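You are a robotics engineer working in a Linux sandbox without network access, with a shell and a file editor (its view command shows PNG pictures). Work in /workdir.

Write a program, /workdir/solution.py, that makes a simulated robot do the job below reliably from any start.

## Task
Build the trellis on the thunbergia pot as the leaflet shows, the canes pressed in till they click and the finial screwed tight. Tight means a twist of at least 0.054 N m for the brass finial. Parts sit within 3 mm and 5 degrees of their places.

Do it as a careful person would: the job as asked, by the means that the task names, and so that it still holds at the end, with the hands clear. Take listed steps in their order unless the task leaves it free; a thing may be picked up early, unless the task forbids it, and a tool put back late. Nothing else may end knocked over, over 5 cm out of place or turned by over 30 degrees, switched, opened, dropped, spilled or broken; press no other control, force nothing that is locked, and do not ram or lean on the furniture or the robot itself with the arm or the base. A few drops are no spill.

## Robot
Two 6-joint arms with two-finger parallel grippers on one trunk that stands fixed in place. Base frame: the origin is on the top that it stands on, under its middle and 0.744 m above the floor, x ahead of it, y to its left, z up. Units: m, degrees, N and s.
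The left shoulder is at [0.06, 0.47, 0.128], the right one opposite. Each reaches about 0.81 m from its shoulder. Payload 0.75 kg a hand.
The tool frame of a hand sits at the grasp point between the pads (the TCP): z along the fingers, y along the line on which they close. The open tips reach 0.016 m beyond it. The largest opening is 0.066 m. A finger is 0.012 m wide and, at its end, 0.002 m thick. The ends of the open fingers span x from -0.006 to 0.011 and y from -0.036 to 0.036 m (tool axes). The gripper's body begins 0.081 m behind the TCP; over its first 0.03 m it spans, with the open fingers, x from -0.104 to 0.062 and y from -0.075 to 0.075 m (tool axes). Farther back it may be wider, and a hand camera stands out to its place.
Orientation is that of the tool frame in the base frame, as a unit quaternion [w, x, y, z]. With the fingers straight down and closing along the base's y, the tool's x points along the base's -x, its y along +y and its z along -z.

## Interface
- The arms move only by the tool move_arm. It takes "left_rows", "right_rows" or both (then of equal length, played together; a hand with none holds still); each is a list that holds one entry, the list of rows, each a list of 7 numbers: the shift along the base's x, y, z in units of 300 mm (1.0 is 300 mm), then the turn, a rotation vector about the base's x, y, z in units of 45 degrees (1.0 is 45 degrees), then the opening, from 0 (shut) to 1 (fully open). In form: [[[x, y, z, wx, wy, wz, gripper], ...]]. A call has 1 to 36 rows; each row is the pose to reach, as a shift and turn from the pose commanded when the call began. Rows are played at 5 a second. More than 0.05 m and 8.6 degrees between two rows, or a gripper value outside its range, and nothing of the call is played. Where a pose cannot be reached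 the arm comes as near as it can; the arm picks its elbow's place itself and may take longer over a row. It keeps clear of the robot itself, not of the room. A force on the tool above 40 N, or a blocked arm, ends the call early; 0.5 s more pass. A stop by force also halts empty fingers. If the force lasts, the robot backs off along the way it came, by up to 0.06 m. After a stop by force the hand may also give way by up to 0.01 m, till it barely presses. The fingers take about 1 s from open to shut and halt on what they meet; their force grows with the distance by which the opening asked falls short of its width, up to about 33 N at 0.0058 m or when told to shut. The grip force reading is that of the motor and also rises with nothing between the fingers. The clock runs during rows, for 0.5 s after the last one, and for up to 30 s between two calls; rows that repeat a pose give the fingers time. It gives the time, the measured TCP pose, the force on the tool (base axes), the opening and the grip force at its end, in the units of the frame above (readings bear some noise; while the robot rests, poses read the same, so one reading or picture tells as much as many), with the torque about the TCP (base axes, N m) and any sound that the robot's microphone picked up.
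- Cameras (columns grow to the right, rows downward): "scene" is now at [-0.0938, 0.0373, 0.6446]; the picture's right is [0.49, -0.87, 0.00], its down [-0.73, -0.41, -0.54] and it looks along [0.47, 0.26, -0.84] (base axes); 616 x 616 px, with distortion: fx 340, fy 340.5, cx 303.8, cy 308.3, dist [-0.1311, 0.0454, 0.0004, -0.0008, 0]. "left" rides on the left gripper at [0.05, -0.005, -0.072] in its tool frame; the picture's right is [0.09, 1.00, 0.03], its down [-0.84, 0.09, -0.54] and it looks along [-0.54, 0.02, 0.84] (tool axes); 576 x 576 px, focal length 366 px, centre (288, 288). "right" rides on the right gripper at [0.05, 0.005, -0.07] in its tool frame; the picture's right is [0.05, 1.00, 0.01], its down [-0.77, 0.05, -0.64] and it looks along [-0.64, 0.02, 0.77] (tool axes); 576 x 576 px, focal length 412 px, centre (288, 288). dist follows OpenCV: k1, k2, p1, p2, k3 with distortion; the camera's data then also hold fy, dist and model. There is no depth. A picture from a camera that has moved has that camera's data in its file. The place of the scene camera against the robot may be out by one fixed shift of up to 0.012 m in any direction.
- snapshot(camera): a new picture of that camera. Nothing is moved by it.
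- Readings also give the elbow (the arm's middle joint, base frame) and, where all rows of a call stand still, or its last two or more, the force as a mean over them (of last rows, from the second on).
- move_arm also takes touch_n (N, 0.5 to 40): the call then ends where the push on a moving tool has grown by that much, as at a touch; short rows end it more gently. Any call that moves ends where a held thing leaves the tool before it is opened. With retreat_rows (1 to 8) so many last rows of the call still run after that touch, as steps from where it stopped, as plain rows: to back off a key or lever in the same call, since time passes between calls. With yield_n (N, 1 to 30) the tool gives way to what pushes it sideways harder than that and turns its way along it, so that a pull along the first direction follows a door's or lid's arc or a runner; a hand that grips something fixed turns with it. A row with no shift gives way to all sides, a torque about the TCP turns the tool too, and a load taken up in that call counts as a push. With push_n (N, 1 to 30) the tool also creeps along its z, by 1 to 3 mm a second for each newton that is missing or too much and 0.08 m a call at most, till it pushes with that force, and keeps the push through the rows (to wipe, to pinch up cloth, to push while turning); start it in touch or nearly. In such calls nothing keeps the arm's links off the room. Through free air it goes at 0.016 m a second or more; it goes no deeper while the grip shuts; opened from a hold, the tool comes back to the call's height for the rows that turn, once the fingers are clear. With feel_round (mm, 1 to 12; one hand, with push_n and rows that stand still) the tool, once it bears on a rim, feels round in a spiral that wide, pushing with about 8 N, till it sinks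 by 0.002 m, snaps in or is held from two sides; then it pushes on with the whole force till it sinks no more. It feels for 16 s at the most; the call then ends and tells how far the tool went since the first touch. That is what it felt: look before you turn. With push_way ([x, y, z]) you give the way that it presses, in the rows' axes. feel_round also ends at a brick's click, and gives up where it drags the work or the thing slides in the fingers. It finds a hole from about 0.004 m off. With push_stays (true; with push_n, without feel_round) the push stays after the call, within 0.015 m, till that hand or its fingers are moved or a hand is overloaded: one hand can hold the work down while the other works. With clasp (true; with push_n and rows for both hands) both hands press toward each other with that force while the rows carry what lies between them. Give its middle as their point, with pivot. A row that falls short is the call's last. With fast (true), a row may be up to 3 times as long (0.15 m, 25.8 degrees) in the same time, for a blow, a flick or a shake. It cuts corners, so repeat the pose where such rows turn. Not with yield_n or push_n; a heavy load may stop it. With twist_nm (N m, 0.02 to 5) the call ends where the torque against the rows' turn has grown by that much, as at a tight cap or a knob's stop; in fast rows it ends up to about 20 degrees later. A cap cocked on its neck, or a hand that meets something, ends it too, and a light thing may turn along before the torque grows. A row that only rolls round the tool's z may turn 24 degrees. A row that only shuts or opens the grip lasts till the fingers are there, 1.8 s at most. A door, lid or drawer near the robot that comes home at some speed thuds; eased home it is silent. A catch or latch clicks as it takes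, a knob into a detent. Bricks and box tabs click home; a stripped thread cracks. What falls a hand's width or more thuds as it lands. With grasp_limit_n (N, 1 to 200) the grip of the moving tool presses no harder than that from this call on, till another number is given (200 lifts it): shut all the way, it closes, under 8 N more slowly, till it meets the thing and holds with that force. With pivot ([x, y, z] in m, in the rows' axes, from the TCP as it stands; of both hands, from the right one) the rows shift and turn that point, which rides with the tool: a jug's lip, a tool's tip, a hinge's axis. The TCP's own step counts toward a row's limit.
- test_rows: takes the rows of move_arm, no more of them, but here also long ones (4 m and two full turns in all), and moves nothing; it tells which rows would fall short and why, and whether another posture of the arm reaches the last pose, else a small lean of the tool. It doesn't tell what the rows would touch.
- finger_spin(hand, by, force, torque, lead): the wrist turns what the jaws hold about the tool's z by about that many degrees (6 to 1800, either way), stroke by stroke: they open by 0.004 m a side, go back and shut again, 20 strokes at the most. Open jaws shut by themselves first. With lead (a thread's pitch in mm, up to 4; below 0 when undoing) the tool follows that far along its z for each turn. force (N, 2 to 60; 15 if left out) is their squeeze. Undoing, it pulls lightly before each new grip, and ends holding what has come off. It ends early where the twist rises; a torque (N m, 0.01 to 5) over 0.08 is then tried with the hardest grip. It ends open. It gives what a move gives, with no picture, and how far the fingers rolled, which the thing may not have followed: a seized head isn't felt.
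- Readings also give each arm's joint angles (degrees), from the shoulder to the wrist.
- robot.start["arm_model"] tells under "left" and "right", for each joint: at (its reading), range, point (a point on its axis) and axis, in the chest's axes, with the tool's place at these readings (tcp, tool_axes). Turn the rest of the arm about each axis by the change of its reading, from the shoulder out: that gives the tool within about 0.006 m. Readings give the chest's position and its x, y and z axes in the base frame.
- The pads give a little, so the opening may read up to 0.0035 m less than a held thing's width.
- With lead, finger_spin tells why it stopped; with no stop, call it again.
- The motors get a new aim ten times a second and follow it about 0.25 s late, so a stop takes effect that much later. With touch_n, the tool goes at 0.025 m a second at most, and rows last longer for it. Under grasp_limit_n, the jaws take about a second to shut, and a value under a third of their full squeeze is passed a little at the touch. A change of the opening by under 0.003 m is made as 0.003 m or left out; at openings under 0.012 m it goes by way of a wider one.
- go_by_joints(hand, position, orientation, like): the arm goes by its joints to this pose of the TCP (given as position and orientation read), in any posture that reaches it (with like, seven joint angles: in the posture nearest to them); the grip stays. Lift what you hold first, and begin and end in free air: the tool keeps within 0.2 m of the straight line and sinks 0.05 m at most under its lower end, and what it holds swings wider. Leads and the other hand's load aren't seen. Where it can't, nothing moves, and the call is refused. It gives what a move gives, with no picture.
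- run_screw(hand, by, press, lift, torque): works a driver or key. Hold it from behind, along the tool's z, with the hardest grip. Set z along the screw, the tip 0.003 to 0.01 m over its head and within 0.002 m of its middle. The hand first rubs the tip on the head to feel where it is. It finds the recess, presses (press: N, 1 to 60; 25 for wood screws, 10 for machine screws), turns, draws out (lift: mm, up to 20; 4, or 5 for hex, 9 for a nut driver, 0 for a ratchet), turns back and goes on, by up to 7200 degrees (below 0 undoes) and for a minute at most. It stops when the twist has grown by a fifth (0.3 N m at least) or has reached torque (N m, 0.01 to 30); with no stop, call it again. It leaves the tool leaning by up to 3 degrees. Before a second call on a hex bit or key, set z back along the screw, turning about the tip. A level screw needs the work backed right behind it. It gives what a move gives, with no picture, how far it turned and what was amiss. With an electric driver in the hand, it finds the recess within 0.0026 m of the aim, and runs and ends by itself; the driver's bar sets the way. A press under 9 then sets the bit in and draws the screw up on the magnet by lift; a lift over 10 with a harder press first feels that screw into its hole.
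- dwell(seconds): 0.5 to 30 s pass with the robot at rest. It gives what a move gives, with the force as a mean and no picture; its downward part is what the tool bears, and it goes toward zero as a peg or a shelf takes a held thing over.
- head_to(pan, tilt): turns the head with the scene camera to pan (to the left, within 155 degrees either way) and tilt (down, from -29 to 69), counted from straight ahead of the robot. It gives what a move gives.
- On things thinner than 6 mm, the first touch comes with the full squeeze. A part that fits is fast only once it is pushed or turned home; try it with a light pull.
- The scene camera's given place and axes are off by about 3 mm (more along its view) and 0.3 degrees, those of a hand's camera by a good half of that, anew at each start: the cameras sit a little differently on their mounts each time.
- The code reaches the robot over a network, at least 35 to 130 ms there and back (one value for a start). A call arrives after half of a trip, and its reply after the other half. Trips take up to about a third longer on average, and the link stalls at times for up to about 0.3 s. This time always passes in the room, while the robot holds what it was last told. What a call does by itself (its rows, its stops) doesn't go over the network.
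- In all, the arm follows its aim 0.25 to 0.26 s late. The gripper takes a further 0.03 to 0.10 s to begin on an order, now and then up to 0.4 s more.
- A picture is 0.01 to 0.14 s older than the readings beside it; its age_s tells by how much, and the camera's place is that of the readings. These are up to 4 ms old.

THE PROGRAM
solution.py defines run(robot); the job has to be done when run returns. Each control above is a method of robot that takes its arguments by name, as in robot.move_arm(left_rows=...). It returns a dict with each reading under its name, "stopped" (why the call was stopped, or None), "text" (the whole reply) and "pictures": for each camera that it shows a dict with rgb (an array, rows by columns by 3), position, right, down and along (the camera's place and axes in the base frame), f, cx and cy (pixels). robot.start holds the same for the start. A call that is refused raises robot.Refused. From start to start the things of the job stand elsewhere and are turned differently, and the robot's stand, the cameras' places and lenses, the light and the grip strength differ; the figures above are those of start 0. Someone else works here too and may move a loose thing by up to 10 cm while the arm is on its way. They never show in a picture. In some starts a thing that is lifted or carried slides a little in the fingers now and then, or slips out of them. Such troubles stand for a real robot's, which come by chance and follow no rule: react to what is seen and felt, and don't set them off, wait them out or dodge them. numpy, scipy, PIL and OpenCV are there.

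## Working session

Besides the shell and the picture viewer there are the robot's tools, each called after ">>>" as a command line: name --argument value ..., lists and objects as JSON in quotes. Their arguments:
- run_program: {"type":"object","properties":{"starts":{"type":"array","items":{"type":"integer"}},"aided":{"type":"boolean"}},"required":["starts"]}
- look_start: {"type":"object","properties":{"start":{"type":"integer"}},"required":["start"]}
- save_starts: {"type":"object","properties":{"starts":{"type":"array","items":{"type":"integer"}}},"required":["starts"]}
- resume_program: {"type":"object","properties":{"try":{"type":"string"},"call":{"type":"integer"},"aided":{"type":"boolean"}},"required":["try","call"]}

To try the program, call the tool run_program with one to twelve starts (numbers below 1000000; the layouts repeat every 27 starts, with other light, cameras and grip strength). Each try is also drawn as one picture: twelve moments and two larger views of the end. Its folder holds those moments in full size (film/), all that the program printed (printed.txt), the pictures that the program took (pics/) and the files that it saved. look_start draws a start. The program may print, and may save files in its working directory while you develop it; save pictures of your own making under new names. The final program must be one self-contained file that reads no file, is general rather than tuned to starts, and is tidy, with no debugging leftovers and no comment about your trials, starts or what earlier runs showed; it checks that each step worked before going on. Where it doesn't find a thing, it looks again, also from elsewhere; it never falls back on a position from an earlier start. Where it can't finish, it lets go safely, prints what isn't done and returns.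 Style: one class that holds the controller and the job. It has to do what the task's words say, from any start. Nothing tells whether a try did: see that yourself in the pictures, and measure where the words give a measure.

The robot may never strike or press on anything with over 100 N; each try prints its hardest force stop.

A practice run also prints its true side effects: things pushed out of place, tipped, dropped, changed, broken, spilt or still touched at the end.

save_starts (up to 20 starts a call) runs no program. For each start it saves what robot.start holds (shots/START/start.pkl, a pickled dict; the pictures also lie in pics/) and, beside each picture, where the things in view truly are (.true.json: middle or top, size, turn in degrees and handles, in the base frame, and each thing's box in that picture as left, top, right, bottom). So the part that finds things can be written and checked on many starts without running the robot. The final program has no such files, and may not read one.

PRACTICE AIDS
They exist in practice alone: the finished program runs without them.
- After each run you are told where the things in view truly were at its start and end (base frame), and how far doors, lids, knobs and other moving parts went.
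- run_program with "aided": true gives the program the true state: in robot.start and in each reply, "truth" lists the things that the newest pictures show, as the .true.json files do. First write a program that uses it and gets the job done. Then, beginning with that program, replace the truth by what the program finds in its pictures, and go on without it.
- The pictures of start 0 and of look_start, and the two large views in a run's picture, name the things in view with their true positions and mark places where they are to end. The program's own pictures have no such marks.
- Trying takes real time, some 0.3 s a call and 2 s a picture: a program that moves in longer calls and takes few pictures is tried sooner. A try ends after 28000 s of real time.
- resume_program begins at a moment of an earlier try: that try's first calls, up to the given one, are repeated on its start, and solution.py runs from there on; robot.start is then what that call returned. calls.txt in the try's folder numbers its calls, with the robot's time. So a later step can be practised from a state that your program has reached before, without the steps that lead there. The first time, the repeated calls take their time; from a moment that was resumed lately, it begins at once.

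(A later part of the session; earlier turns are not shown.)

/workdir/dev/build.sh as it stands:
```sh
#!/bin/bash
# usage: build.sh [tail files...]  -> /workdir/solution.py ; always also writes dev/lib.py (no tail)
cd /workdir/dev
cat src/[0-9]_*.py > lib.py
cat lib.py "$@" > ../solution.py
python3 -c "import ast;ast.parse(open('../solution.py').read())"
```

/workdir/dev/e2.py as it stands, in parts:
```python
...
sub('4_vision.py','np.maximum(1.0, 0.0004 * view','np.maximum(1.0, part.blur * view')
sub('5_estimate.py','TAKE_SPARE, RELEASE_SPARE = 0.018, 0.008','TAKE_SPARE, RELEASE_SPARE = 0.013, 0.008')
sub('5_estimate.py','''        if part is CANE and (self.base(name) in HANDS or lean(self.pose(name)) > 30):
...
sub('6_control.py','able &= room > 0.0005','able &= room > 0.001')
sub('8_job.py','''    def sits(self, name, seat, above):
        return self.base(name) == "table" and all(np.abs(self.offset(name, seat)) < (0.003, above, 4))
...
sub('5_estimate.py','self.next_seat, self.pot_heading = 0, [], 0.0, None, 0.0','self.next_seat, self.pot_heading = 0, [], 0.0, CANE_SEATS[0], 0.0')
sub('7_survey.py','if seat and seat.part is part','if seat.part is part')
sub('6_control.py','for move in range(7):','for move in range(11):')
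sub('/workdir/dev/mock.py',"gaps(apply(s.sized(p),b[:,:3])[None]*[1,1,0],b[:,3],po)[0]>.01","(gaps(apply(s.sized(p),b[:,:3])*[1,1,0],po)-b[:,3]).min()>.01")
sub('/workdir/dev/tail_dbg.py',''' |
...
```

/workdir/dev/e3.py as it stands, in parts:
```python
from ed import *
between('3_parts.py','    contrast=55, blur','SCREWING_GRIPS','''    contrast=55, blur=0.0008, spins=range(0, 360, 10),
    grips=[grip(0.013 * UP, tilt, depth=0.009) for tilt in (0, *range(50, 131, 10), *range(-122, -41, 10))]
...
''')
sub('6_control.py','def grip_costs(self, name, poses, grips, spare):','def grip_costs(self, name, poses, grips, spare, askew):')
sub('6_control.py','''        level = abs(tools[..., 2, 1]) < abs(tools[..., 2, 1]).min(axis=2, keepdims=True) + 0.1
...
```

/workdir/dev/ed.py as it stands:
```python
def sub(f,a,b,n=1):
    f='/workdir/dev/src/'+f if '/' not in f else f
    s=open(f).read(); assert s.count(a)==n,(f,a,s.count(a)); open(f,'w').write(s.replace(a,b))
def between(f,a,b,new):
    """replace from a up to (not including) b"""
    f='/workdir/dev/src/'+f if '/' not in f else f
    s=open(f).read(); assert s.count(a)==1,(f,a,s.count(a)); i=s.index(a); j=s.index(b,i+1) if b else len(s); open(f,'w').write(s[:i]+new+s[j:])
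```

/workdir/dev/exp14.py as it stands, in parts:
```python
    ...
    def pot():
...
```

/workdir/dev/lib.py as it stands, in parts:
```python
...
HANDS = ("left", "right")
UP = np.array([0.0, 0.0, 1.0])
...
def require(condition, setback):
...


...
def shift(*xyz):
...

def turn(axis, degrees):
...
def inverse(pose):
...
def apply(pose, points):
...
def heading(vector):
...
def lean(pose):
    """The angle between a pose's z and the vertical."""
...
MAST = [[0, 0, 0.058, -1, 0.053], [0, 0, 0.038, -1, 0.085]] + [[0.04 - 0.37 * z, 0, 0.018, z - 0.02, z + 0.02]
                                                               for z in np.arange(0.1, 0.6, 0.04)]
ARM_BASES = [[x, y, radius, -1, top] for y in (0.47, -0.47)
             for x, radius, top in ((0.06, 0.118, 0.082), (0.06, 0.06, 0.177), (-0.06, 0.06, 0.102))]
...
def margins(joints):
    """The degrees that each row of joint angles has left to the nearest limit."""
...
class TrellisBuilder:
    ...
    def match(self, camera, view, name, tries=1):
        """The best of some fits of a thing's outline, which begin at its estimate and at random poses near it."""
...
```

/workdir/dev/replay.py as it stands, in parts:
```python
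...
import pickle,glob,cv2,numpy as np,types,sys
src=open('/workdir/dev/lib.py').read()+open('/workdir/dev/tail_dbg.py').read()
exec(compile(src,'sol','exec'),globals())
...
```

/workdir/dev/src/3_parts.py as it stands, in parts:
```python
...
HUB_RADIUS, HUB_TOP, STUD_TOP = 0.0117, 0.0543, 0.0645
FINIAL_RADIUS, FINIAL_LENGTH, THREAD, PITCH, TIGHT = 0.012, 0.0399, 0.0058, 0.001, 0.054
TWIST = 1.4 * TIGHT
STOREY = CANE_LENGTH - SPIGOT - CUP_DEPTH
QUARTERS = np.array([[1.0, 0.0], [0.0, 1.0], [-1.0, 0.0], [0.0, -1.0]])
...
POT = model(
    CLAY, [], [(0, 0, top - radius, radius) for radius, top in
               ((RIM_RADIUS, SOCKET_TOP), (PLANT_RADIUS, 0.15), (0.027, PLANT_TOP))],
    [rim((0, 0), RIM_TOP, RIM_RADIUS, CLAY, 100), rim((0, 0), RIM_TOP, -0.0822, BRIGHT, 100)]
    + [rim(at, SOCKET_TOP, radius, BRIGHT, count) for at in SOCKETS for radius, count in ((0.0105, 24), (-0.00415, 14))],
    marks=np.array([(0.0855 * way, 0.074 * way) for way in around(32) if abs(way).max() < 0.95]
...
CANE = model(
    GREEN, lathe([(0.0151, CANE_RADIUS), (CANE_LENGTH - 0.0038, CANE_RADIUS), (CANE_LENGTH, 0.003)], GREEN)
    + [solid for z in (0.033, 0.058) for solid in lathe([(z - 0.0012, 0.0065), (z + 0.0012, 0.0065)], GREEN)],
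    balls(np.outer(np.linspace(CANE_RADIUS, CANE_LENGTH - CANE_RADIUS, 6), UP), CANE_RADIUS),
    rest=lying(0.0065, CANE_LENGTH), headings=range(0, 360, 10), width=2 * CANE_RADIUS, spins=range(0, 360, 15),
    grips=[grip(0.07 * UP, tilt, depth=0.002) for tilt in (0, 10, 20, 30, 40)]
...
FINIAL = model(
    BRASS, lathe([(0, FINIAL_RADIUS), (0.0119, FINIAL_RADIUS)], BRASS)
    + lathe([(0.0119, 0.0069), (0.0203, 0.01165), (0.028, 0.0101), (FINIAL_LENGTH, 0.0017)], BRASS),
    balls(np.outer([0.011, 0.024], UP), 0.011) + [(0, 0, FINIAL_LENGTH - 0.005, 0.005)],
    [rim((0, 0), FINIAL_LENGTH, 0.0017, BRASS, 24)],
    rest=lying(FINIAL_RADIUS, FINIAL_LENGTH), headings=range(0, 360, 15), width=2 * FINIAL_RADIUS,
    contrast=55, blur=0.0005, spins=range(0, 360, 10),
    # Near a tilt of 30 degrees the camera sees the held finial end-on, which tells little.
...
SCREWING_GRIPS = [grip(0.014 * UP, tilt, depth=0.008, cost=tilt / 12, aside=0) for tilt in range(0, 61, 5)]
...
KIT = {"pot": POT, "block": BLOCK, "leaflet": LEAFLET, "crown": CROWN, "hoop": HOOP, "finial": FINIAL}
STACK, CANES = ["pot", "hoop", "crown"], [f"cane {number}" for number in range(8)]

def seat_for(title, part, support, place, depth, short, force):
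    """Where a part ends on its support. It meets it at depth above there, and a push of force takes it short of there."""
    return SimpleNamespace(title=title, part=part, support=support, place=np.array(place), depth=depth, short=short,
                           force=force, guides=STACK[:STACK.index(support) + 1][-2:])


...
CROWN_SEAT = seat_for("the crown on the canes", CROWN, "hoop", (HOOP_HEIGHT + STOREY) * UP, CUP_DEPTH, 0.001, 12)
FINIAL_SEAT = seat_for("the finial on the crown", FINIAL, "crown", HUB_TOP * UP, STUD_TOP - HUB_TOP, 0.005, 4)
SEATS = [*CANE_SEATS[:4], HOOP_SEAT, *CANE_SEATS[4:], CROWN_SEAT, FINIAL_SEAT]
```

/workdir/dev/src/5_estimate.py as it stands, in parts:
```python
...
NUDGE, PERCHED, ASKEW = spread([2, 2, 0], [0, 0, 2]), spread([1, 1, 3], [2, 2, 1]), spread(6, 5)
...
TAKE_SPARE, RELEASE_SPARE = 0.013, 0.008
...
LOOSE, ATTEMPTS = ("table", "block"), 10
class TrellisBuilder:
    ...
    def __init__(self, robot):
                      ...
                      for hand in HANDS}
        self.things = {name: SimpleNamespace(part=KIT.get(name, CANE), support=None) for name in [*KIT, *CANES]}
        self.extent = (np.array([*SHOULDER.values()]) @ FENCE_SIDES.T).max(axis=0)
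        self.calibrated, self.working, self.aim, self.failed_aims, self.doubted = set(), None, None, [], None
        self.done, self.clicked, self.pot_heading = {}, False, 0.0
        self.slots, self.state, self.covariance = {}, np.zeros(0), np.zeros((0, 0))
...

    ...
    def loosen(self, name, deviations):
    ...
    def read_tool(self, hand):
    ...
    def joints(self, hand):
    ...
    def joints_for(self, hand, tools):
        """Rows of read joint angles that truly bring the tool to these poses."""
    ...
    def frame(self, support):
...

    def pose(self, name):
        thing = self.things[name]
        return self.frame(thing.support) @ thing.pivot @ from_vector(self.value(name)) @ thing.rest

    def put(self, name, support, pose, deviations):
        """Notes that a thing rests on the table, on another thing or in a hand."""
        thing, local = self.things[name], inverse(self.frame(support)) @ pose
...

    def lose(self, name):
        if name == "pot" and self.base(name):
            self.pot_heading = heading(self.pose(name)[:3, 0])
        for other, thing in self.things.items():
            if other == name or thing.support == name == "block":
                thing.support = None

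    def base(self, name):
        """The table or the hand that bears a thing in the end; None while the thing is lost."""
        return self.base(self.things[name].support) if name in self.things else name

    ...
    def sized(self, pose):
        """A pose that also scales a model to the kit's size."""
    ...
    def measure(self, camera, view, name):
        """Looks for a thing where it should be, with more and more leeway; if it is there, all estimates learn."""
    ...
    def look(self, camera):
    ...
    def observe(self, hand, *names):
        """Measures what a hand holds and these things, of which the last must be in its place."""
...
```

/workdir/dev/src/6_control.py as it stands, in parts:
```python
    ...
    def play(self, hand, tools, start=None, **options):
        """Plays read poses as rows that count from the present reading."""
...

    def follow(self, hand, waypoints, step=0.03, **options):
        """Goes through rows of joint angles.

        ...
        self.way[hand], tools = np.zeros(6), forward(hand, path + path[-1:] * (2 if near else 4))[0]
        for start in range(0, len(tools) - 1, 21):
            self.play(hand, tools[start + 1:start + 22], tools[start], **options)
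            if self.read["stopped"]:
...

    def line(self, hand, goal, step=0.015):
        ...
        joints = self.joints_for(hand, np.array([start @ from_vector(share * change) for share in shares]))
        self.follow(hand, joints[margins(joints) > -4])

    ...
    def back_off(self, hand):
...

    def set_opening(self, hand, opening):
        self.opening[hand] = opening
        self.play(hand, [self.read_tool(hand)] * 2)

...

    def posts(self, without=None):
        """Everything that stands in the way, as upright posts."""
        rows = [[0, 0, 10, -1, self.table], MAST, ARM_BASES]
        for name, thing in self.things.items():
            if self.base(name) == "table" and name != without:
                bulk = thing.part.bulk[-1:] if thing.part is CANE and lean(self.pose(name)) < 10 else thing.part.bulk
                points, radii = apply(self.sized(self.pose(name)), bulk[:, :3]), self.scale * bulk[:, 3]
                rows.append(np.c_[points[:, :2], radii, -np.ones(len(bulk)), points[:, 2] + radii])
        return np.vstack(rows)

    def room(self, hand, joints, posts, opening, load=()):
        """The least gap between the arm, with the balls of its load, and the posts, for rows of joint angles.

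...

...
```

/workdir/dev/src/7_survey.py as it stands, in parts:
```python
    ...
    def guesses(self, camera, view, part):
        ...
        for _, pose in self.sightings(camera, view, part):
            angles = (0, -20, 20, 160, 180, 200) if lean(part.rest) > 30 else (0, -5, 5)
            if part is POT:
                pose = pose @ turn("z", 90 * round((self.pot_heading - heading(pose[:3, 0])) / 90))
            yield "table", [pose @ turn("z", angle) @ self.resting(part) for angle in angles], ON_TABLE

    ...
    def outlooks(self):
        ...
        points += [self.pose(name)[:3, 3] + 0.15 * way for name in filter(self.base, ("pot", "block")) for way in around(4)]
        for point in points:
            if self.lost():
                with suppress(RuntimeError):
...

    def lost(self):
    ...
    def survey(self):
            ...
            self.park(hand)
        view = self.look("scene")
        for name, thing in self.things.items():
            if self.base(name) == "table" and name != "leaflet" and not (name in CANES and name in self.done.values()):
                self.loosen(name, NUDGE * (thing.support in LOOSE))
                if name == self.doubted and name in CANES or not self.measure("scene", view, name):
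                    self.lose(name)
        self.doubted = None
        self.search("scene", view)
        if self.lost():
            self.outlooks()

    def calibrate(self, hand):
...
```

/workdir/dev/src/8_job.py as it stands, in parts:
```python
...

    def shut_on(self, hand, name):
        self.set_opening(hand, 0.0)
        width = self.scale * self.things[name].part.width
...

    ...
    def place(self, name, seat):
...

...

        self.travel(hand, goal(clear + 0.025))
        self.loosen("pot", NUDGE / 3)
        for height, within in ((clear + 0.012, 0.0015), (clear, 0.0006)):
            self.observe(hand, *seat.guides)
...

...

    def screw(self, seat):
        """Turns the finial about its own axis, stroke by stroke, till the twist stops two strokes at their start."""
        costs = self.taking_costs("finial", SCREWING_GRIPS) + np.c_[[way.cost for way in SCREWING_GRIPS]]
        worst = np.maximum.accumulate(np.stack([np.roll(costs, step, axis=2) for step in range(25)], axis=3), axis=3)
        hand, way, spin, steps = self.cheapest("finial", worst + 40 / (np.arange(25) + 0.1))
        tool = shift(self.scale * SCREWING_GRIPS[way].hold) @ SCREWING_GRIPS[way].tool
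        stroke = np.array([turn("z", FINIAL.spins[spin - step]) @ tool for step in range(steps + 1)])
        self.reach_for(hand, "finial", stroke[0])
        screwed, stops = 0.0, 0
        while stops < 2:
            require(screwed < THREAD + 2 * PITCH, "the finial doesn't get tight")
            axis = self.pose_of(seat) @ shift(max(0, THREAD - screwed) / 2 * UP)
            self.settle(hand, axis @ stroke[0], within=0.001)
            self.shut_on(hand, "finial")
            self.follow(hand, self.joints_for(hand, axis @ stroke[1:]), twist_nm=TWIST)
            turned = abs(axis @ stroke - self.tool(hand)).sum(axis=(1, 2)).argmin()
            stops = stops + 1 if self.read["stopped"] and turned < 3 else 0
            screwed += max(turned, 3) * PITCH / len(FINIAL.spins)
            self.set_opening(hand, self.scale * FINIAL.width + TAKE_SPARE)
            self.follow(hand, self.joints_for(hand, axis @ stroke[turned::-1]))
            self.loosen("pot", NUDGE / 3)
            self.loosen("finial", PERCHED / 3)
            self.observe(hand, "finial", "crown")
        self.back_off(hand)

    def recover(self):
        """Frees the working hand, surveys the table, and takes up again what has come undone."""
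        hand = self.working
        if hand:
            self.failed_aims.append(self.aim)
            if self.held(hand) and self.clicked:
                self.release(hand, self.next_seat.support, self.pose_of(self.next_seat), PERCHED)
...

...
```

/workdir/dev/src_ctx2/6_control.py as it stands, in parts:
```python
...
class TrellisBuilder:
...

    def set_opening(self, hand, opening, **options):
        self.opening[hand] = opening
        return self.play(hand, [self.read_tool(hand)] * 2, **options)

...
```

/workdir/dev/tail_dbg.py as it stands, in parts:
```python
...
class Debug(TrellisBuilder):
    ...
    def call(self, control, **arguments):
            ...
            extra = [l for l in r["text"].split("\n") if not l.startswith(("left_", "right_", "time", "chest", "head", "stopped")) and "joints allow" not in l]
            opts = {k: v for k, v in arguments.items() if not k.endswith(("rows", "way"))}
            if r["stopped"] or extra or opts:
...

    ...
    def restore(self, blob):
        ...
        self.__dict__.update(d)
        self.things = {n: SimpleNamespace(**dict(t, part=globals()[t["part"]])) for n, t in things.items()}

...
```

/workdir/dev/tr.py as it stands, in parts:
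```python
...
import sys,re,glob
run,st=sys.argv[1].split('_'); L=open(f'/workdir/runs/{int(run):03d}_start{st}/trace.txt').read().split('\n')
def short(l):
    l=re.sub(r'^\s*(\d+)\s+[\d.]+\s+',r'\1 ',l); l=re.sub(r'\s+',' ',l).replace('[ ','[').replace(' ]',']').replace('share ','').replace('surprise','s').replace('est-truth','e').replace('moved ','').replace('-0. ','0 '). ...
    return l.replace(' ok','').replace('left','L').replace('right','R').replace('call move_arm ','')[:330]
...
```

```bash
cd /workdir/dev && cp -r src src_ctx6 && cat > e4.py <<'EOF'
from ed import *
# seats: hover
sub('3_parts.py','''def seat_for(title, part, support, place, depth, short, force):
    """Where a part ends on its support. It meets it at depth above there, and a push of force takes it short of there."""
    return SimpleNamespace(title=title, part=part, support=support, place=np.array(place), depth=depth, short=short,
                           force=force, guides=STACK[:STACK.index(support) + 1][-2:])''','''def seat_for(title, part, support, place, depth, short, force, hover=0.025):
    """A part's place on its support. They meet at depth above there, and a push of force takes it short of there."""
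    return SimpleNamespace(title=title, part=part, support=support, place=np.array(place), depth=depth, short=short,
                           force=force, hover=hover, guides=STACK[:STACK.index(support) + 1][-2:])''')
sub('3_parts.py','STUD_TOP - HUB_TOP, 0.005, 4)','STUD_TOP - HUB_TOP, 0.005, 4, 0.014)')
sub('3_parts.py','TWIST = 1.4 * TIGHT\n','TWIST, SCREWING_SQUEEZE, FULL_SQUEEZE = 1.4 * TIGHT, 19, 200\n')
sub('3_parts.py','spins=range(0, 360, 10),','spins=range(0, 360, 12),')
sub('8_job.py','goal(clear + 0.025))','goal(clear + seat.hover))')
sub('8_job.py','((clear + 0.012, 0.0015)','((clear + seat.hover / 2, 0.0015)')
# control
sub('6_control.py','''        self.follow(hand, joints[margins(joints) > -4])''','''        require(margins(joints[0]) > -4, f"the {hand} arm reaches no farther")
        self.follow(hand, joints[margins(joints) > -4])''')
sub('6_control.py','''        for start in range(0, len(tools) - 1, 21):
            self.play(hand, tools[start + 1:start + 22], tools[start], **options)''','''        for start in range(0, len(tools) - 1, rows):
            self.play(hand, tools[start + 1:start + rows + 1], tools[start], **options)''')
sub('6_control.py','def follow(self, hand, waypoints, step=0.03, **options):','def follow(self, hand, waypoints, step=0.03, rows=24, **options):')
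sub('6_control.py','''    def set_opening(self, hand, opening):
        self.opening[hand] = opening
        self.play(hand, [self.read_tool(hand)] * 2)''','''    def set_opening(self, hand, opening, **options):
        self.opening[hand] = opening
        self.play(hand, [self.read_tool(hand)] * 2, **options)''')
sub('8_job.py','''    def shut_on(self, hand, name):
        self.set_opening(hand, 0.0)''','''    def shut_on(self, hand, name, squeeze=FULL_SQUEEZE):
        self.set_opening(hand, 0.0, grasp_limit_n=squeeze)''')
between('8_job.py','    def screw(self, seat):','    def recover(self):','''    def screw(self, seat):
        """Turns the finial about its own axis, stroke by stroke, till the twist stops three strokes at their start.

        The fingers squeeze so gently that they would sooner slip than turn the light pot.
        """
        costs = self.taking_costs("finial", SCREWING_GRIPS) + np.c_[[way.cost for way in SCREWING_GRIPS]]
        worst = np.maximum.accumulate(np.stack([np.roll(costs, step, axis=2) for step in range(12)], axis=3), axis=3)
        hand, way, spin, steps = self.cheapest("finial", worst + 40 / (np.arange(12) + 0.1))
        tool = shift(self.scale * SCREWING_GRIPS[way].hold) @ SCREWING_GRIPS[way].tool
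        stroke = np.array([turn("z", FINIAL.spins[spin - step]) @ tool for step in range(steps + 1)])
        self.reach_for(hand, "finial", stroke[0])
        screwed, stops, stopped = 0.0, 0, True
        while stops < 3:
            require(screwed < THREAD + 2 * PITCH, "the finial doesn't get tight")
            axis = self.pose_of(seat) @ shift(max(0, THREAD - screwed) / 2 * UP)
            self.settle(hand, axis @ stroke[0], within=0.001)
            self.shut_on(hand, "finial", SCREWING_SQUEEZE)
            # The twist counts from what is felt in a call's first rows, so these stand still.
            onward = self.joints_for(hand, axis @ stroke[1:4 if stopped else None])
            self.follow(hand, [*[self.joints(hand)] * 3, *onward], rows=36, twist_nm=TWIST)
            stopped, turned = self.read["stopped"], abs(axis @ stroke - self.tool(hand)).sum(axis=(1, 2)).argmin()
            stops = stops + 1 if stopped and "torque" in stopped and turned < 2 else 0
            screwed += max(turned, 2) * PITCH / len(FINIAL.spins)
            self.set_opening(hand, self.scale * FINIAL.width + TAKE_SPARE)
            self.follow(hand, self.joints_for(hand, axis @ stroke[turned::-1]))
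            self.loosen("pot", NUDGE / 3)
            self.loosen("finial", PERCHED / 3)
            self.observe(hand, "finial", "crown")
        self.back_off(hand)

''')
# ghosts
sub('5_estimate.py','''        self.things = {name: SimpleNamespace(part=KIT.get(name, CANE), support=None) for name in [*KIT, *CANES]}
''','''        self.things = {name: SimpleNamespace(part=KIT.get(name, CANE), support=None, former=("table", shift(-UP)))
                       for name in [*KIT, *CANES]}
''')
sub('5_estimate.py','self.done, self.clicked, self.pot_heading = {}, False, 0.0','self.done, self.clicked = {}, False')
sub('5_estimate.py','''    def pose(self, name):
        thing = self.things[name]
''','''    def pose(self, name):
        """Where a thing is or, while it is lost, where it last was."""
        thing = self.things[name]
        if not thing.support:
            return self.frame(thing.former[0]) @ thing.former[1]
''')
between('5_estimate.py','    def lose(self, name):','    def base(self, name):','''    def lose(self, name):
        for other, thing in self.things.items():
            if thing.support in HANDS and other == name:
                thing.support, thing.former = None, ("table", shift(self.pose(other)[:2, 3], -1))
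            elif thing.support and other == name or thing.support == name == "block":
                place = inverse(self.frame(thing.support)) @ self.pose(other)
                thing.support, thing.former = None, (thing.support, place)

''')
between('6_control.py','    def posts(self, without=None):','    def room(','''    def posts(self, without=None):
        """Everything that stands in the way, as upright posts. A lost thing may well be near where it was."""
        rows = [[0, 0, 10, -1, self.table], MAST, ARM_BASES]
        for name, thing in self.things.items():
            if self.base(name) not in HANDS and name != without:
                bulk = thing.part.bulk[-1:] if thing.part is CANE and lean(self.pose(name)) < 10 else thing.part.bulk
                points, radii = apply(self.sized(self.pose(name)), bulk[:, :3]), self.scale * bulk[:, 3]
                rows.append(np.c_[points[:, :2], radii + 0.015 * (not self.base(name)),
                                  -np.ones(len(bulk)), points[:, 2] + radii])
        return np.vstack(rows)

''')
sub('7_survey.py','''            angles = (0, -20, 20, 160, 180, 200) if lean(part.rest) > 30 else (0, -5, 5)
            if part is POT:
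                pose = pose @ turn("z", 90 * round((self.pot_heading - heading(pose[:3, 0])) / 90))
''','''            angles = (0, -20, 20, 160, 180, 200) if lean(part.rest) > 30 else (0, -5, 5)
            if part is POT:
                angles = heading(self.pose("pot")[:3, 0]) - heading(pose[:3, 0]) + np.arange(-42, 45, 6)
''')
sub('7_survey.py','''        for point in points:
            if self.lost():''','''        for point in points:
            if self.lost() and self.base("pot"):''')
between('7_survey.py','''        view = self.look("scene")
        for name, thing in self.things.items():''','''        self.search("scene", view)
        if self.lost():''','''        view = self.look("scene")
        for name, thing in self.things.items():
            if self.base(name) == "table" and name != "leaflet" and not (name in CANES and name in self.done.values()):
                self.loosen(name, NUDGE * (thing.support in LOOSE))
                if name == self.doubted and name in (*CANES, "pot") or not self.measure("scene", view, name):
                    # The pot's round rim hides a turn, which the parts on it show.
                    if thing.support in STACK:
                        self.lose("pot")
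                    self.lose(name)
        self.doubted = None
''')
EOF
python3 e4.py && grep -n "KIT = " src/3_parts.py && cat mock.py | head -80
```

```text
158:KIT = {"pot": POT, "block": BLOCK, "leaflet": LEAFLET, "crown": CROWN, "hoop": HOOP, "finial": FINIAL}
"""kinematic mock: plans the whole job on a layout with perfect knowledge"""
import sys,pickle,json,time
from lib import *
np.set_printoptions(suppress=True,precision=2,linewidth=200)
class Robot:
    class Refused(Exception): pass
class M(TrellisBuilder):
    def call(s,control,**a):
        s.read=dict(s.read,text='',stopped=None); s.ncalls+=1
        return s.read
    def set_tool(s,hand,q):
        t=forward(hand,q)[0][0]; s.read=dict(s.read); s.read[hand+'_position']=t[:3,3]; s.read[hand+'_orientation']=np.roll(Rotation.from_matrix(t[:3,:3]).as_quat(),1)
    def follow(s,hand,w,*a,**k):
        s.read['stopped']=None
        if 'twist_nm' in k: s.read['stopped']='twist'; s.put('finial','crown',s.pose_of(FINIAL_SEAT),np.zeros(6)); s.out.append('arc%d'%(10*len(w))); return
        if len(w): s.set_tool(hand,w[-1])
        if s.opening[hand]>0: s.read[hand+'_opening']=s.opening[hand]
    def route(s,hand,goal):
        w=super().route(hand,goal); path=np.vstack([between(hand,a,b,.015) for a,b in zip([s.joints(hand),*w],w)])
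        r=s.room(hand,path,s.posts(),max(s.opening[hand],s.read[hand+'_opening']),s.load(hand))
        if r.min()<0.003 and r.argmin()>0: s.out.append('[ROUTE %.0f at %d/%d]'%(r.min()*1e3,r.argmin(),len(r)))
        return w
    def set_opening(s,hand,o,*a,**k): s.opening[hand]=o; s.read[hand+'_opening']=max(o,s.grasp); s.grasp=0
    def shut_on(s,h,name): s.grasp=s.scale*s.things[name].part.width; super().shut_on(h,name)
    def reach_for(s,h,name,tool):
        super().reach_for(h,name,tool); a=inverse(tool)[:3,2]
        s.out.append('%s%s:%s%.0f(%.1f)'%(name[:2],'%.0f'%np.degrees(np.arctan2(a[0],-a[2])) if name=='finial' else '',h[0].upper(),180-lean(s.tool(h)),s.rate(h,s.tool(h)[None],s.posts(name),s.opening[h])[0]))
    def push(s,hand,force,*a,**k):
        n=s.held(hand)
        s.out.append(('>%.0f(%.1f)'%(180-lean(s.tool(hand)),s.rate(hand,s.tool(hand)[None],s.posts(),s.read[hand+'_opening']+.008)[0])) if n else 'p%s%.0f'%(hand[0].upper(),180-lean(s.tool(hand))))
        s.clicked|=not n
    def look(s,c): return None
    def measure(s,c,v,n): return True if v is None else super().measure(c,v,n)
    def observe(s,*a): pass
    def search(s,c,v):
        if v is None: return
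        super().search(c,v)
        if not s.base('leaflet'): s.put('leaflet','table',shift(.54,.37,s.table),np.zeros(6))
        if s.rng:
            for n in ('pot','block','crown','hoop','finial'):
                for _ in range(20 if s.rng.random()<.4 else 0):
                    a=s.rng.random()*6.28; d=shift(np.array([np.cos(a),np.sin(a),0])*s.rng.uniform(.03,.1)); p=d@s.pose(n)
                    b=s.things[n].part.bulk; sup=s.things[n].support; s.things[n].support=None; po=s.posts()[1:]; s.things[n].support=sup
                    if (gaps(apply(s.sized(p),b[:,:3])*[1,1,0],po)-b[:,3]).min()>.01 and p[0,3]>-.1:
                        s.put(n,'table',p,ON_TABLE); s.extent=np.maximum(s.extent,FENCE_SIDES@s.middle(n)); s.out.append('moved-'+n); break
    def find(s,c,v,*a): return True if v is None else super().find(c,v,*a)
def make(k,seed=0):
    r=Robot(); r.start=pickle.load(open(f'/workdir/shots/{k}/start.pkl','rb')); b=M(r); b.out=[]; b.ncalls=0; b.grasp=0; b.rng=np.random.default_rng(seed*100+k) if seed else None
    return b
if __name__=='__main__':
  for k in eval(sys.argv[1]):
    b=make(k,int(sys.argv[2]) if sys.argv[2:] else 0); t0=time.process_time()
    import io,contextlib; o=io.StringIO()
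    with contextlib.redirect_stdout(o): b.build()
    b.out+=sorted({l[-50:] for l in o.getvalue().split('\n') if l.startswith('Setb')})
    import re; print(k,re.sub(r'(?:ca|ho|cr):(.)\d+\([01]\..\)>\d+\([01]\..\) (p.\d+ )?',r'\1',' '.join(b.out).replace(' >','>')),'%.0fs'%(time.process_time()-t0),flush=True)
```

```bash
cd /workdir/dev && python3 - <<'EOF'
from ed import *
sub('7_survey.py','np.arange(-42, 45, 6)','np.arange(-40, 45, 10)')
sub('/workdir/dev/mock.py',"s.read['stopped']='twist'","s.read['stopped']='torque'")
sub('/workdir/dev/mock.py',"def shut_on(s,h,name): s.grasp=s.scale*s.things[name].part.width; super().shut_on(h,name)","def shut_on(s,h,name,*a): s.grasp=s.scale*s.things[name].part.width; super().shut_on(h,name,*a)")
sub('/workdir/dev/mock.py',"s.out.append('arc%d'%(10*len(w))); ","")
sub('/workdir/dev/tail_dbg.py','''self.things = {n: SimpleNamespace(**dict(t, part=globals()[t["part"]])) for n, t in things.items()}''','''self.things = {n: SimpleNamespace(**{"former": ("table", shift(-UP)), **t, "part": globals()[t["part"]]}) for n, t in things.items()}''')
sub('/workdir/dev/tail_dbg.py','if not k.endswith(("rows", "way"))}','if not k.endswith(("rows", "way", "limit_n"))}')
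EOF
./build.sh tail_dbg.py; export OMP_NUM_THREADS=1; (timeout 560 python3 mock.py "range(0,27,2)" > m1.txt 2>&1 &  timeout 560 python3 mock.py "range(1,27,2)" > m2.txt 2>&1; wait); cat m1.txt m2.txt | cut -c1-200
```

```text
0 LLLLLLLLLLfi-100:L10(1.5)>10(0.3) fi42:L48(0.9)>42(0.5) fi-0:L0(0.9) 27s
2 LLLLLLLLLLfi-90:R0(1.2)>0(0.2) fi42:L48(1.0)>42(0.5) fi-0:L0(1.1) 27s
4 LLLLLLLLRLfi62:R28(1.0)>62(1.1) fi-0:L0(1.1) 21s
6 LLLLLLLLLLfi52:L38(1.6)>52(0.5) fi-0:L0(1.0) 19s
8 LLLLLLLLLLfi82:R8(1.5)>82(1.9) fi-0:L0(0.7) 21s
10 LLLLLLLLLLfi72:L18(2.6)>72(1.6) fi-0:L0(1.0) 21s
12 RRRRLRRRRLfi42:R48(1.2)>42(0.5) fi-35:R35(0.8) 20s
14 LLRRLLLRRLfi52:R38(1.5)>52(1.0) fi-5:L5(2.0) 29s
16 LLLRLLLLRLfi72:L18(1.6)>72(0.5) fi-0:L0(1.4) 24s
18 LLLLLLLLLLfi82:L8(1.3)>82(0.5) fi-0:L0(1.0) 18s
20 LLLLLLLLLLfi-110:L23(3.5)>20(0.1) fi42:L48(0.9)>42(0.5) fi-30:L30(1.0) 24s
22 LLLLLLLLLLfi92:L2(1.6)>92(0.9) fi-25:L25(0.8) 19s
24 LLLLLLLLLLfi-80:R10(1.4)>80(0.6) fi-35:L35(1.1) 21s
26 LLLLLLLLLLfi42:L49(2.2)>42(0.5) fi-0:L0(1.1) 20s
1 LLLLLLLLLLfi62:L28(1.2)>62(0.5) fi-0:L0(0.9) 19s
3 LLLLLLLLLLfi72:R18(1.1)>72(1.8) fi-10:L10(1.5) 18s
5 RLLRLRLLRLfi52:R38(1.6)>52(0.6) fi-25:L25(1.0) 24s
7 RLLRLRLLRLfi42:R48(1.0)>42(0.7) fi-25:L25(0.8) 26s
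9 LLLRLRLLRLfi62:R28(1.4)>62(0.6) fi-30:L30(0.7) 29s
11 LLLLLLLLLLfi-80:L10(1.3)>80(0.4) fi-0:L0(0.8) 24s
13 LLLLLLLLLLfi42:L48(0.9)>42(0.5) fi-0:L0(0.8) 20s
15 RLLRLRLLRLfi42:L48(2.3)>42(0.5) fi-0:L0(1.9) 25s
17 LLLLLLLLLLfi72:R18(1.4)>72(1.5) fi-0:L0(1.0) 18s
19 LLRRLLLRRLfi72:R18(1.6)>72(0.5) fi-20:L20(1.0) 26s
21 LLLLLLLLLLfi-70:L20(1.3)>70(0.4) fi-30:L30(0.9) 17s
23 RLLRLRLLRLfi52:R38(1.0)>52(0.6) fi-25:L25(1.0) 24s
25 LLLLLLLLLLfi62:L28(1.7)>62(0.7) fi-0:L0(0.9) 20s
```

>>> run_program --starts '[1,2,3,6,7,8]' --aided true

```text
start 1: the program ran to its end; ended at 6120 s after 3006 calls; force stops 0; side effects: none; picture: runs/028_start1/film.png
truly, at the start (base frame, m): thunbergia pot middle [0.241, 0.204, 0.082], turned -136.0 degrees; trellis hoop middle [0.335, 0.441, 0.007], turned 116.0 degrees; trellis crown middle [0.529, 0.362, 0.023], turned 59.0 degrees; trellis cane middle [0.039, 0.209, 0.039], turned -44.0 degrees; trellis cane middle [0.077, 0.165, 0.039], turned -36.0 degrees; trellis cane middle [0.114, 0.121, 0.039], turned -1.0 degrees; trellis cane middle [0.152, 0.077, 0.039], turned -37.0 degrees; trellis cane middle [-0.005, 0.172, 0.039], turned -107.0 degrees; trellis cane middle [0.033, 0.127, 0.039], turned -179.0 degrees; trellis cane middle [0.07, 0.083, 0.039], turned 35.0 degrees; trellis cane middle [0.108, 0.039, 0.039], turned -18.0 degrees; brass finial middle [0.143, -0.068, 0.003], turned -106.0 degrees
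truly, at the end (base frame, m): thunbergia pot middle [0.297, 0.268, 0.082], turned 42.0 degrees; trellis hoop middle [0.327, 0.433, 0.076], turned 71.0 degrees; trellis crown middle [0.347, 0.493, 0.032], turned 71.0 degrees; trellis cane middle [0.298, 0.492, 0.034], turned 132.0 degrees; trellis cane middle [0.386, 0.462, 0.034], turned 76.0 degrees; trellis cane middle [0.301, 0.333, 0.104], turned -97.0 degrees; trellis cane middle [0.294, 0.202, 0.104], turned -127.0 degrees; trellis cane middle [0.356, 0.375, 0.034], turned -151.0 degrees; trellis cane middle [0.269, 0.404, 0.034], turned -63.0 degrees; trellis cane middle [0.363, 0.264, 0.104], turned -170.0 degrees; trellis cane middle [0.232, 0.271, 0.104], turned 169.0 degrees; brass finial middle [0.357, 0.522, 0.005], turned -143.0 degrees
621 Setback with the finial on the crown: the finial doesn't get tight
1053 Setback with the finial on the crown: the finial doesn't get tight
1394 Setback with the finial on the crown: the finial doesn't get tight
1419 Setback with the finial on the crown: the crown doesn't show where it was
1784 Setback with the finial on the crown: the finial doesn't get tight
2139 Setback with the finial on the crown: the finial doesn't get tight
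2489 Setback with the finial on the crown: the finial doesn't get tight
2824 Setback with the finial on the crown: the finial doesn't get tight
2999 Setback with the finial on the crown: the left arm fell short of its aim
3005 Setback with the finial on the crown: the finial doesn't show where it was
3006 Not done: the finial on the crown

start 2: the program ran to its end; ended at 3543 s after 1667 calls; force stops 0; side effects: none; picture: runs/028_start2/film.png
truly, at the start (base frame, m): thunbergia pot middle [0.209, 0.33, 0.087], turned 155.0 degrees; trellis hoop middle [0.354, 0.124, 0.01], turned 22.0 degrees; trellis crown middle [0.515, 0.324, 0.027], turned -154.0 degrees; trellis cane middle [0.082, 0.241, 0.044], turned -92.0 degrees; trellis cane middle [0.119, 0.195, 0.044], turned -142.0 degrees; trellis cane middle [0.156, 0.15, 0.044], turned -13.0 degrees; trellis cane middle [0.194, 0.105, 0.044], turned 170.0 degrees; trellis cane middle [0.036, 0.203, 0.044], turned -64.0 degrees; trellis cane middle [0.074, 0.158, 0.044], turned -44.0 degrees; trellis cane middle [0.111, 0.113, 0.044], turned 144.0 degrees; trellis cane middle [0.148, 0.067, 0.044], turned 106.0 degrees; brass finial middle [0.334, -0.013, 0.007], turned 24.0 degrees; cane block middle [0.115, 0.154, 0.006], turned -141.0 degrees
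truly, at the end (base frame, m): thunbergia pot middle [0.166, 0.304, 0.087], turned 50.0 degrees; trellis hoop middle [0.166, 0.304, 0.156], turned -40.0 degrees; trellis crown middle [0.166, 0.304, 0.262], turned 51.0 degrees; trellis cane middle [0.1, 0.298, 0.199], turned 169.0 degrees; trellis cane middle [0.16, 0.371, 0.199], turned 150.0 degrees; trellis cane middle [0.172, 0.238, 0.199], turned -113.0 degrees; trellis cane middle [0.232, 0.31, 0.109], turned 150.0 degrees; trellis cane middle [0.232, 0.311, 0.199], turned -163.0 degrees; trellis cane middle [0.16, 0.371, 0.109], turned -114.0 degrees; trellis cane middle [0.1, 0.299, 0.109], turned 76.0 degrees; trellis cane middle [0.172, 0.238, 0.109], turned -8.0 degrees; brass finial middle [0.166, 0.304, 0.302], turned 26.0 degrees
573 Setback with the finial on the crown: the finial doesn't get tight
876 Setback with the finial on the crown: the finial doesn't get tight
1008 Setback with the finial on the crown: the crown doesn't show where it was
1344 Setback with the finial on the crown: the finial doesn't get tight
1667 The trellis is built.

start 3: the program ran to its end; ended at 891 s after 441 calls; force stops 0; side effects: none; picture: runs/028_start3/film.png
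truly, at the start (base frame, m): thunbergia pot middle [0.355, 0.155, 0.087], turned 23.0 degrees; trellis hoop middle [0.429, 0.469, 0.012], turned 152.0 degrees; trellis crown middle [0.553, 0.273, 0.028], turned 160.0 degrees; trellis cane middle [0.044, 0.164, 0.044], turned -120.0 degrees; trellis cane middle [0.084, 0.122, 0.044], turned -8.0 degrees; trellis cane middle [0.124, 0.08, 0.044], turned 14.0 degrees; trellis cane middle [0.163, 0.038, 0.044], turned 138.0 degrees; trellis cane middle [0.002, 0.124, 0.044], turned 93.0 degrees; trellis cane middle [0.042, 0.082, 0.044], turned 119.0 degrees; trellis cane middle [0.082, 0.04, 0.044], turned 46.0 degrees; trellis cane middle [0.122, -0.002, 0.044], turned -94.0 degrees; brass finial middle [0.145, -0.103, 0.008], turned 14.0 degrees; cane block middle [0.083, 0.081, 0.007], turned -136.0 degrees
truly, at the end (base frame, m): thunbergia pot middle [0.353, 0.16, 0.087], turned 25.0 degrees; trellis hoop middle [0.353, 0.16, 0.154], turned 25.0 degrees; trellis crown middle [0.352, 0.161, 0.259], turned 115.0 degrees; trellis cane middle [0.33, 0.098, 0.109], turned -143.0 degrees; trellis cane middle [0.414, 0.137, 0.197], turned -31.0 degrees; trellis cane middle [0.292, 0.183, 0.109], turned -30.0 degrees; trellis cane middle [0.33, 0.099, 0.197], turned -93.0 degrees; trellis cane middle [0.375, 0.221, 0.197], turned -153.0 degrees; trellis cane middle [0.291, 0.183, 0.197], turned 157.0 degrees; trellis cane middle [0.414, 0.137, 0.109], turned -131.0 degrees; brass finial middle [0.372, 0.074, 0.008], turned 127.0 degrees
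21 Setback with the first cane in the pot: the cane 4 slipped out of the left hand
368 Setback with the finial on the crown: the finial slipped out of the right hand
376 Setback with the finial on the crown: no hand gets at the finial
384 Setback with the finial on the crown: no hand gets at the finial
393 Setback with the finial on the crown: no hand gets at the finial
401 Setback with the finial on the crown: no hand gets at the finial
410 Setback with the finial on the crown: no hand gets at the finial
417 Setback with the finial on the crown: no hand gets at the finial
424 Setback with the finial on the crown: no hand gets at the finial
431 Setback with the finial on the crown: no hand gets at the finial
438 Setback with the finial on the crown: no hand gets at the finial
441 Not done: the finial on the crown

start 6: the program ran to its end; ended at 995 s after 483 calls; force stops 0; side effects: none; picture: runs/028_start6/film.png
truly, at the start (base frame, m): thunbergia pot middle [0.296, 0.15, 0.08], turned 43.0 degrees; trellis hoop middle [0.338, 0.493, 0.008], turned 22.0 degrees; trellis crown middle [0.546, 0.273, 0.024], turned -117.0 degrees; trellis cane middle [0.153, 0.12, 0.04], turned -14.0 degrees; trellis cane middle [0.187, 0.076, 0.04], turned -175.0 degrees; trellis cane middle [0.22, 0.032, 0.04], turned 86.0 degrees; trellis cane middle [0.254, -0.012, 0.04], turned 133.0 degrees; trellis cane middle [0.109, 0.086, 0.04], turned 139.0 degrees; trellis cane middle [0.143, 0.042, 0.04], turned -25.0 degrees; trellis cane middle [0.177, -0.002, 0.04], turned -120.0 degrees; trellis cane middle [0.21, -0.045, 0.04], turned 180.0 degrees; brass finial middle [0.101, 0.287, 0.005], turned -15.0 degrees; cane block middle [0.182, 0.037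, 0.004], turned -142.0 degrees
truly, at the end (base frame, m): thunbergia pot middle [0.292, 0.155, 0.08], turned 43.0 degrees; trellis hoop middle [0.292, 0.155, 0.145], turned -47.0 degrees; trellis crown middle [0.289, 0.161, 0.247], turned -157.0 degrees; trellis cane middle [0.229, 0.157, 0.101], turned -15.0 degrees; trellis cane middle [0.294, 0.217, 0.101], turned -162.0 degrees; trellis cane middle [0.289, 0.092, 0.101], turned 118.0 degrees; trellis cane middle [0.229, 0.157, 0.186], turned 160.0 degrees; trellis cane middle [0.354, 0.152, 0.101], turned 139.0 degrees; trellis cane middle [0.294, 0.217, 0.186], turned -16.0 degrees; trellis cane middle [0.354, 0.152, 0.186], turned -112.0 degrees; trellis cane middle [0.289, 0.092, 0.186], turned -155.0 degrees; brass finial middle [0.289, 0.161, 0.291], turned 108.0 degrees
315 Setback with the finial on the crown: the finial doesn't show where it was
389 Setback with the finial on the crown: the crown doesn't show where it was
398 Setback with the crown on the canes: no hand gets at the crown
406 Setback with the crown on the canes: no hand gets at the crown
414 Setback with the crown on the canes: no hand gets at the crown
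429 Setback with the crown on the canes: no hand gets at the crown
438 Setback with the crown on the canes: no hand gets at the crown
448 Setback with the crown on the canes: no hand gets at the crown
455 Setback with the crown on the canes: no hand gets at the crown
464 Setback with the crown on the canes: no hand gets at the crown
472 Setback with the crown on the canes: no hand gets at the crown
481 Setback with the crown on the canes: no hand gets at the crown
483 Not done: the crown on the canes; the finial on the crown

start 7: the program ran to its end; ended at 1342 s after 633 calls; force stops 0; side effects: none; picture: runs/028_start7/film.png
truly, at the start (base frame, m): thunbergia pot middle [0.255, 0.043, 0.084], turned -95.0 degrees; trellis hoop middle [0.022, 0.267, 0.011], turned -9.0 degrees; trellis crown middle [0.247, 0.352, 0.027], turned -10.0 degrees; trellis cane middle [0.057, -0.164, 0.043], turned 138.0 degrees; trellis cane middle [0.113, -0.156, 0.043], turned 19.0 degrees; trellis cane middle [0.169, -0.148, 0.043], turned 169.0 degrees; trellis cane middle [0.224, -0.14, 0.043], turned 44.0 degrees; trellis cane middle [0.065, -0.22, 0.043], turned -71.0 degrees; trellis cane middle [0.121, -0.212, 0.043], turned 91.0 degrees; trellis cane middle [0.177, -0.204, 0.043], turned -96.0 degrees; trellis cane middle [0.233, -0.195, 0.043], turned 133.0 degrees; brass finial middle [0.328, -0.082, 0.008], turned -56.0 degrees; cane block middle [0.145, -0.18, 0.007], turned -82.0 degrees
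truly, at the end (base frame, m): thunbergia pot middle [0.254, 0.042, 0.084], turned -99.0 degrees; trellis hoop middle [0.254, 0.042, 0.15], turned 81.0 degrees; trellis crown middle [0.255, 0.042, 0.252], turned 171.0 degrees; trellis cane middle [0.306, 0.079, 0.192], turned 134.0 degrees; trellis cane middle [0.217, 0.094, 0.106], turned 51.0 degrees; trellis cane middle [0.306, 0.079, 0.106], turned 101.0 degrees; trellis cane middle [0.217, 0.094, 0.192], turned 83.0 degrees; trellis cane middle [0.203, 0.005, 0.192], turned -15.0 degrees; trellis cane middle [0.203, 0.005, 0.106], turned -28.0 degrees; trellis cane middle [0.292, -0.01, 0.192], turned 50.0 degrees; brass finial middle [0.255, 0.042, 0.291], turned 94.0 degrees; leaflet middle [0.5, 0.423, 0.119], turned -92.0 degrees; cane block middle [0.144, -0.181, 0.007], turned -82.0 degrees
401 Setback with the finial on the crown: the finial slipped out of the right hand
633 The trellis is built.

start 8: the program ran to its end; ended at 2066 s after 986 calls; force stops 0; side effects: none; picture: runs/028_start8/film.png
truly, at the start (base frame, m): thunbergia pot middle [0.26, 0.223, 0.082], turned 118.0 degrees; trellis hoop middle [0.352, 0.471, 0.01], turned -11.0 degrees; trellis crown middle [0.538, 0.275, 0.025], turned 19.0 degrees; trellis cane middle [0.129, 0.112, 0.041], turned -48.0 degrees; trellis cane middle [0.168, 0.072, 0.041], turned 49.0 degrees; trellis cane middle [0.207, 0.033, 0.041], turned -62.0 degrees; trellis cane middle [0.246, -0.007, 0.041], turned 81.0 degrees; trellis cane middle [0.089, 0.073, 0.041], turned 29.0 degrees; trellis cane middle [0.128, 0.033, 0.041], turned -37.0 degrees; trellis cane middle [0.167, -0.006, 0.041], turned -39.0 degrees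; trellis cane middle [0.206, -0.046, 0.041], turned -29.0 degrees; brass finial middle [0.123, -0.097, 0.006], turned -109.0 degrees; cane block middle [0.167, 0.033, 0.005], turned -136.0 degrees
truly, at the end (base frame, m): thunbergia pot middle [0.252, 0.23, 0.082], turned -105.0 degrees; trellis hoop middle [0.252, 0.23, 0.147], turned 75.0 degrees; trellis crown middle [0.252, 0.23, 0.248], turned 75.0 degrees; trellis cane middle [0.198, 0.198, 0.103], turned 170.0 degrees; trellis cane middle [0.221, 0.285, 0.188], turned 96.0 degrees; trellis cane middle [0.284, 0.175, 0.188], turned -137.0 degrees; trellis cane middle [0.284, 0.175, 0.103], turned 117.0 degrees; trellis cane middle [0.22, 0.284, 0.103], turned 172.0 degrees; trellis cane middle [0.198, 0.199, 0.188], turned 172.0 degrees; trellis cane middle [0.307, 0.261, 0.188], turned 172.0 degrees; brass finial middle [0.252, 0.23, 0.286], turned -175.0 degrees
337 Setback with the finial on the crown: the crown doesn't show where it was
348 Setback with the finial on the crown: the crown doesn't show where it was
359 Setback with the finial on the crown: the right arm reaches no farther
383 Setback with the finial on the crown: the finial didn't go in
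436 Setback with the finial on the crown: the finial didn't go in
710 Setback with the finial on the crown: the finial doesn't get tight
745 Setback with the finial on the crown: the crown doesn't show where it was
866 Setback with the finial on the crown: the crown doesn't show where it was
986 The trellis is built.
```

```bash
cd /workdir/dev && cat > tw.py <<'EOF'
"""tw.py RUN_START [a-b]: screwing strokes in short"""
import sys,re
run,st=sys.argv[1].split('_'); a,b=map(int,(sys.argv[2] if sys.argv[2:] else '0-99999').split('-')); out=[]; op=''
for l in open(f'/workdir/runs/{int(run):03d}_start{st}/trace.txt'):
    m=re.match(r'\s*(\d+)\s',l)
    if not m or not a<=int(m[1])<=b: continue
    if 'opening 0.0' in l: op=l.split('->')[1].split()[0]
    if 'twist_nm' in l:
        s=re.search(r'row (\d+).*?: the (\w+)',l); t=eval(l[l.index(' T ')+3:])
        out.append('%s:%s/%.0f%s'%(m[1],op,t[2]*100,'!%s%s'%(s[1],s[2][0]) if s else ''))
print(' '.join(out))
EOF
python3 tw.py 28_1 0-700; python3 mv.py 28_1 pot | head -12; python3 tw.py 28_2 0-700;  python3 mv.py 28_2 pot | head -8; python3 tw.py 28_7;  python3 tw.py 28_8 0-750; python3 tw.py 28_6
```

```text
385:22.3/1 393:21.9/-7!13t 401:21.9/-1 408:21.9/3 417:21.9/0 424:21.9/-2!18t 430:22.3/5 436:22.3/2 447:22.1/1 456:21.9/3 463:21.8/2 471:21.9/4 480:21.9/4 488:21.9/1 497:21.9/2 505:22.1/-6!23t 511:21.9/4 517:22.1/3 527:22.3/1 535:22.3/-2!6t 542:21.9/1 548:22.3/4 557:22.3/-4!12t 564:22.3/3 570:22.3/-1!25t 578:21.9/8 584:22.3/2!23h 590:22.3/9 596:22.3/-13!5t 602:22.3/14 608:22.3/17 617:22.3/2!25h 636:21.8/3 642:21.8/2!17h 648:21.9/4 655:21.8/-2!17h 661:21.9/11 669:21.8/2!25h 677:21.8/10 684:21.8/-6!7t 690:21.8/13 696:21.8/-9!6t
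thunbergia pot calls 98-104 v26 [-1  2  0  0  0]
thunbergia pot calls 581-587 v119 [-1  0  0 -2  0]
thunbergia pot calls 651-658 v131 [ 1 -2  0 -2  0]
thunbergia pot calls 705-711 v139 [ 0 -1  0 -2  0]
thunbergia pot calls 764-771 v148 [-2 -2  0 -2  0]
thunbergia pot calls 821-827 v156 [ 1 -1  0 -2  0]
thunbergia pot calls 871-877 v164 [ 2 -2  0 -2  0]
thunbergia pot calls 885-894 v166 [-2 -1  0 -3  0]
thunbergia pot calls 1014-1020 v185 [ 1 -2  0 -2  0]
thunbergia pot calls 1062-1069 v194 [ 0  0  0 -2  0]
thunbergia pot calls 1138-1147 v205 [  3   3   0 -12   0]
thunbergia pot calls 1174-1182 v210 [ 1  3  0 -5  0]
367:22.3/2 373:22.3/2 381:22.3/4 390:22.7/-1 398:22.7/1 405:22.7/2 412:22.3/-2!27t 419:22.3/4 425:22.3/-1 434:22.3/0 441:22.3/6 449:22.3/-1 456:22.3/4 463:22.3/-4!8t 469:22.3/2 475:22.3/2 485:22.3/-1 493:22.3/-5!24t 499:22.3/-1 505:22.3/-1!23t 512:22.3/-1 518:22.3/0!22t 524:22.3/2 530:22.3/0 537:22.3/-7!21t 545:22.3/17 551:22.3/3 558:22.3/0!18h 564:22.3/15 570:22.3/-6!7t 589:22.3/17 596:22.3/-2!24h 603:22.3/-7!7t 609:22.3/10 615:22.3/-9!7t 621:22.3/12 628:22.3/0!21h 635:22.3/10 641:22.3/-1!24h 649:22.3/5 655:22.3/0!23h 662:22.3/18 669:22.3/2!16h 675:22.3/10 681:22.3/2!13h 687:22.3/10 693:22.3/-3!20t 699:22.3/12
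thunbergia pot calls 26-42 v10 [-3  1  0  0  0]
thunbergia pot calls 555-561 v113 [ 3  1  0 -5  0]
thunbergia pot calls 567-573 v115 [ 1  0  0 -3  0]
thunbergia pot calls 624-631 v125 [-1 -3  0 -3  0]
thunbergia pot calls 638-645 v127 [-3 -2  0 -2  0]
thunbergia pot calls 678-684 v133 [ 2 -1  0 -3  0]
thunbergia pot calls 690-696 v135 [-3 -4  0 -3  0]
thunbergia pot calls 702-708 v137 [-1 -1  0 -2  0]
465:21.6/2 471:21.6/6 478:21.3/7 486:21.3/-2!20t 492:21.3/5 501:21.3/10 508:21.3/8 516:21.6/8 523:21.3/6 530:21.6/11 537:21.6/7 544:21.3/11 551:21.6/10 559:21.3/7 566:21.6/8 573:21.6/7 580:21.3/10 587:21.6/5 594:21.3/6 601:21.3/-7!16t 607:21.6/-2!9t 613:21.6/-9!6t 619:21.6/-14!6t 625:21.6/-10!6t
468:21.1/5 476:21.0/1 484:21.0/1 491:21.0/2 500:21.1/-1!21t 508:21.0/0 514:21.1/-2!22t 523:21.1/3 529:21.1/0!24t 535:21.1/1 541:21.0/2 550:21.1/3 557:21.0/5 564:21.1/-1 571:21.1/0 580:21.1/-3!24t 588:21.1/0 594:21.1/3!22t 601:21.0/1 607:21.0/-2 614:21.1/19 621:21.3/18 630:21.4/0!25h 640:21.1/10 647:21.3/-9!7t 653:21.3/11 659:21.3/-4!24h 667:21.3/9 673:21.3/4!19h 681:21.3/12 687:21.3/-9!6t 694:21.4/-6!7t 701:21.3/6 707:21.3/1!20h 726:21.0/7 733:21.1/-2!20h 742:21.1/19
357:21.0/4 367:21.0/4 377:21.0/3 385:21.3/2
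```

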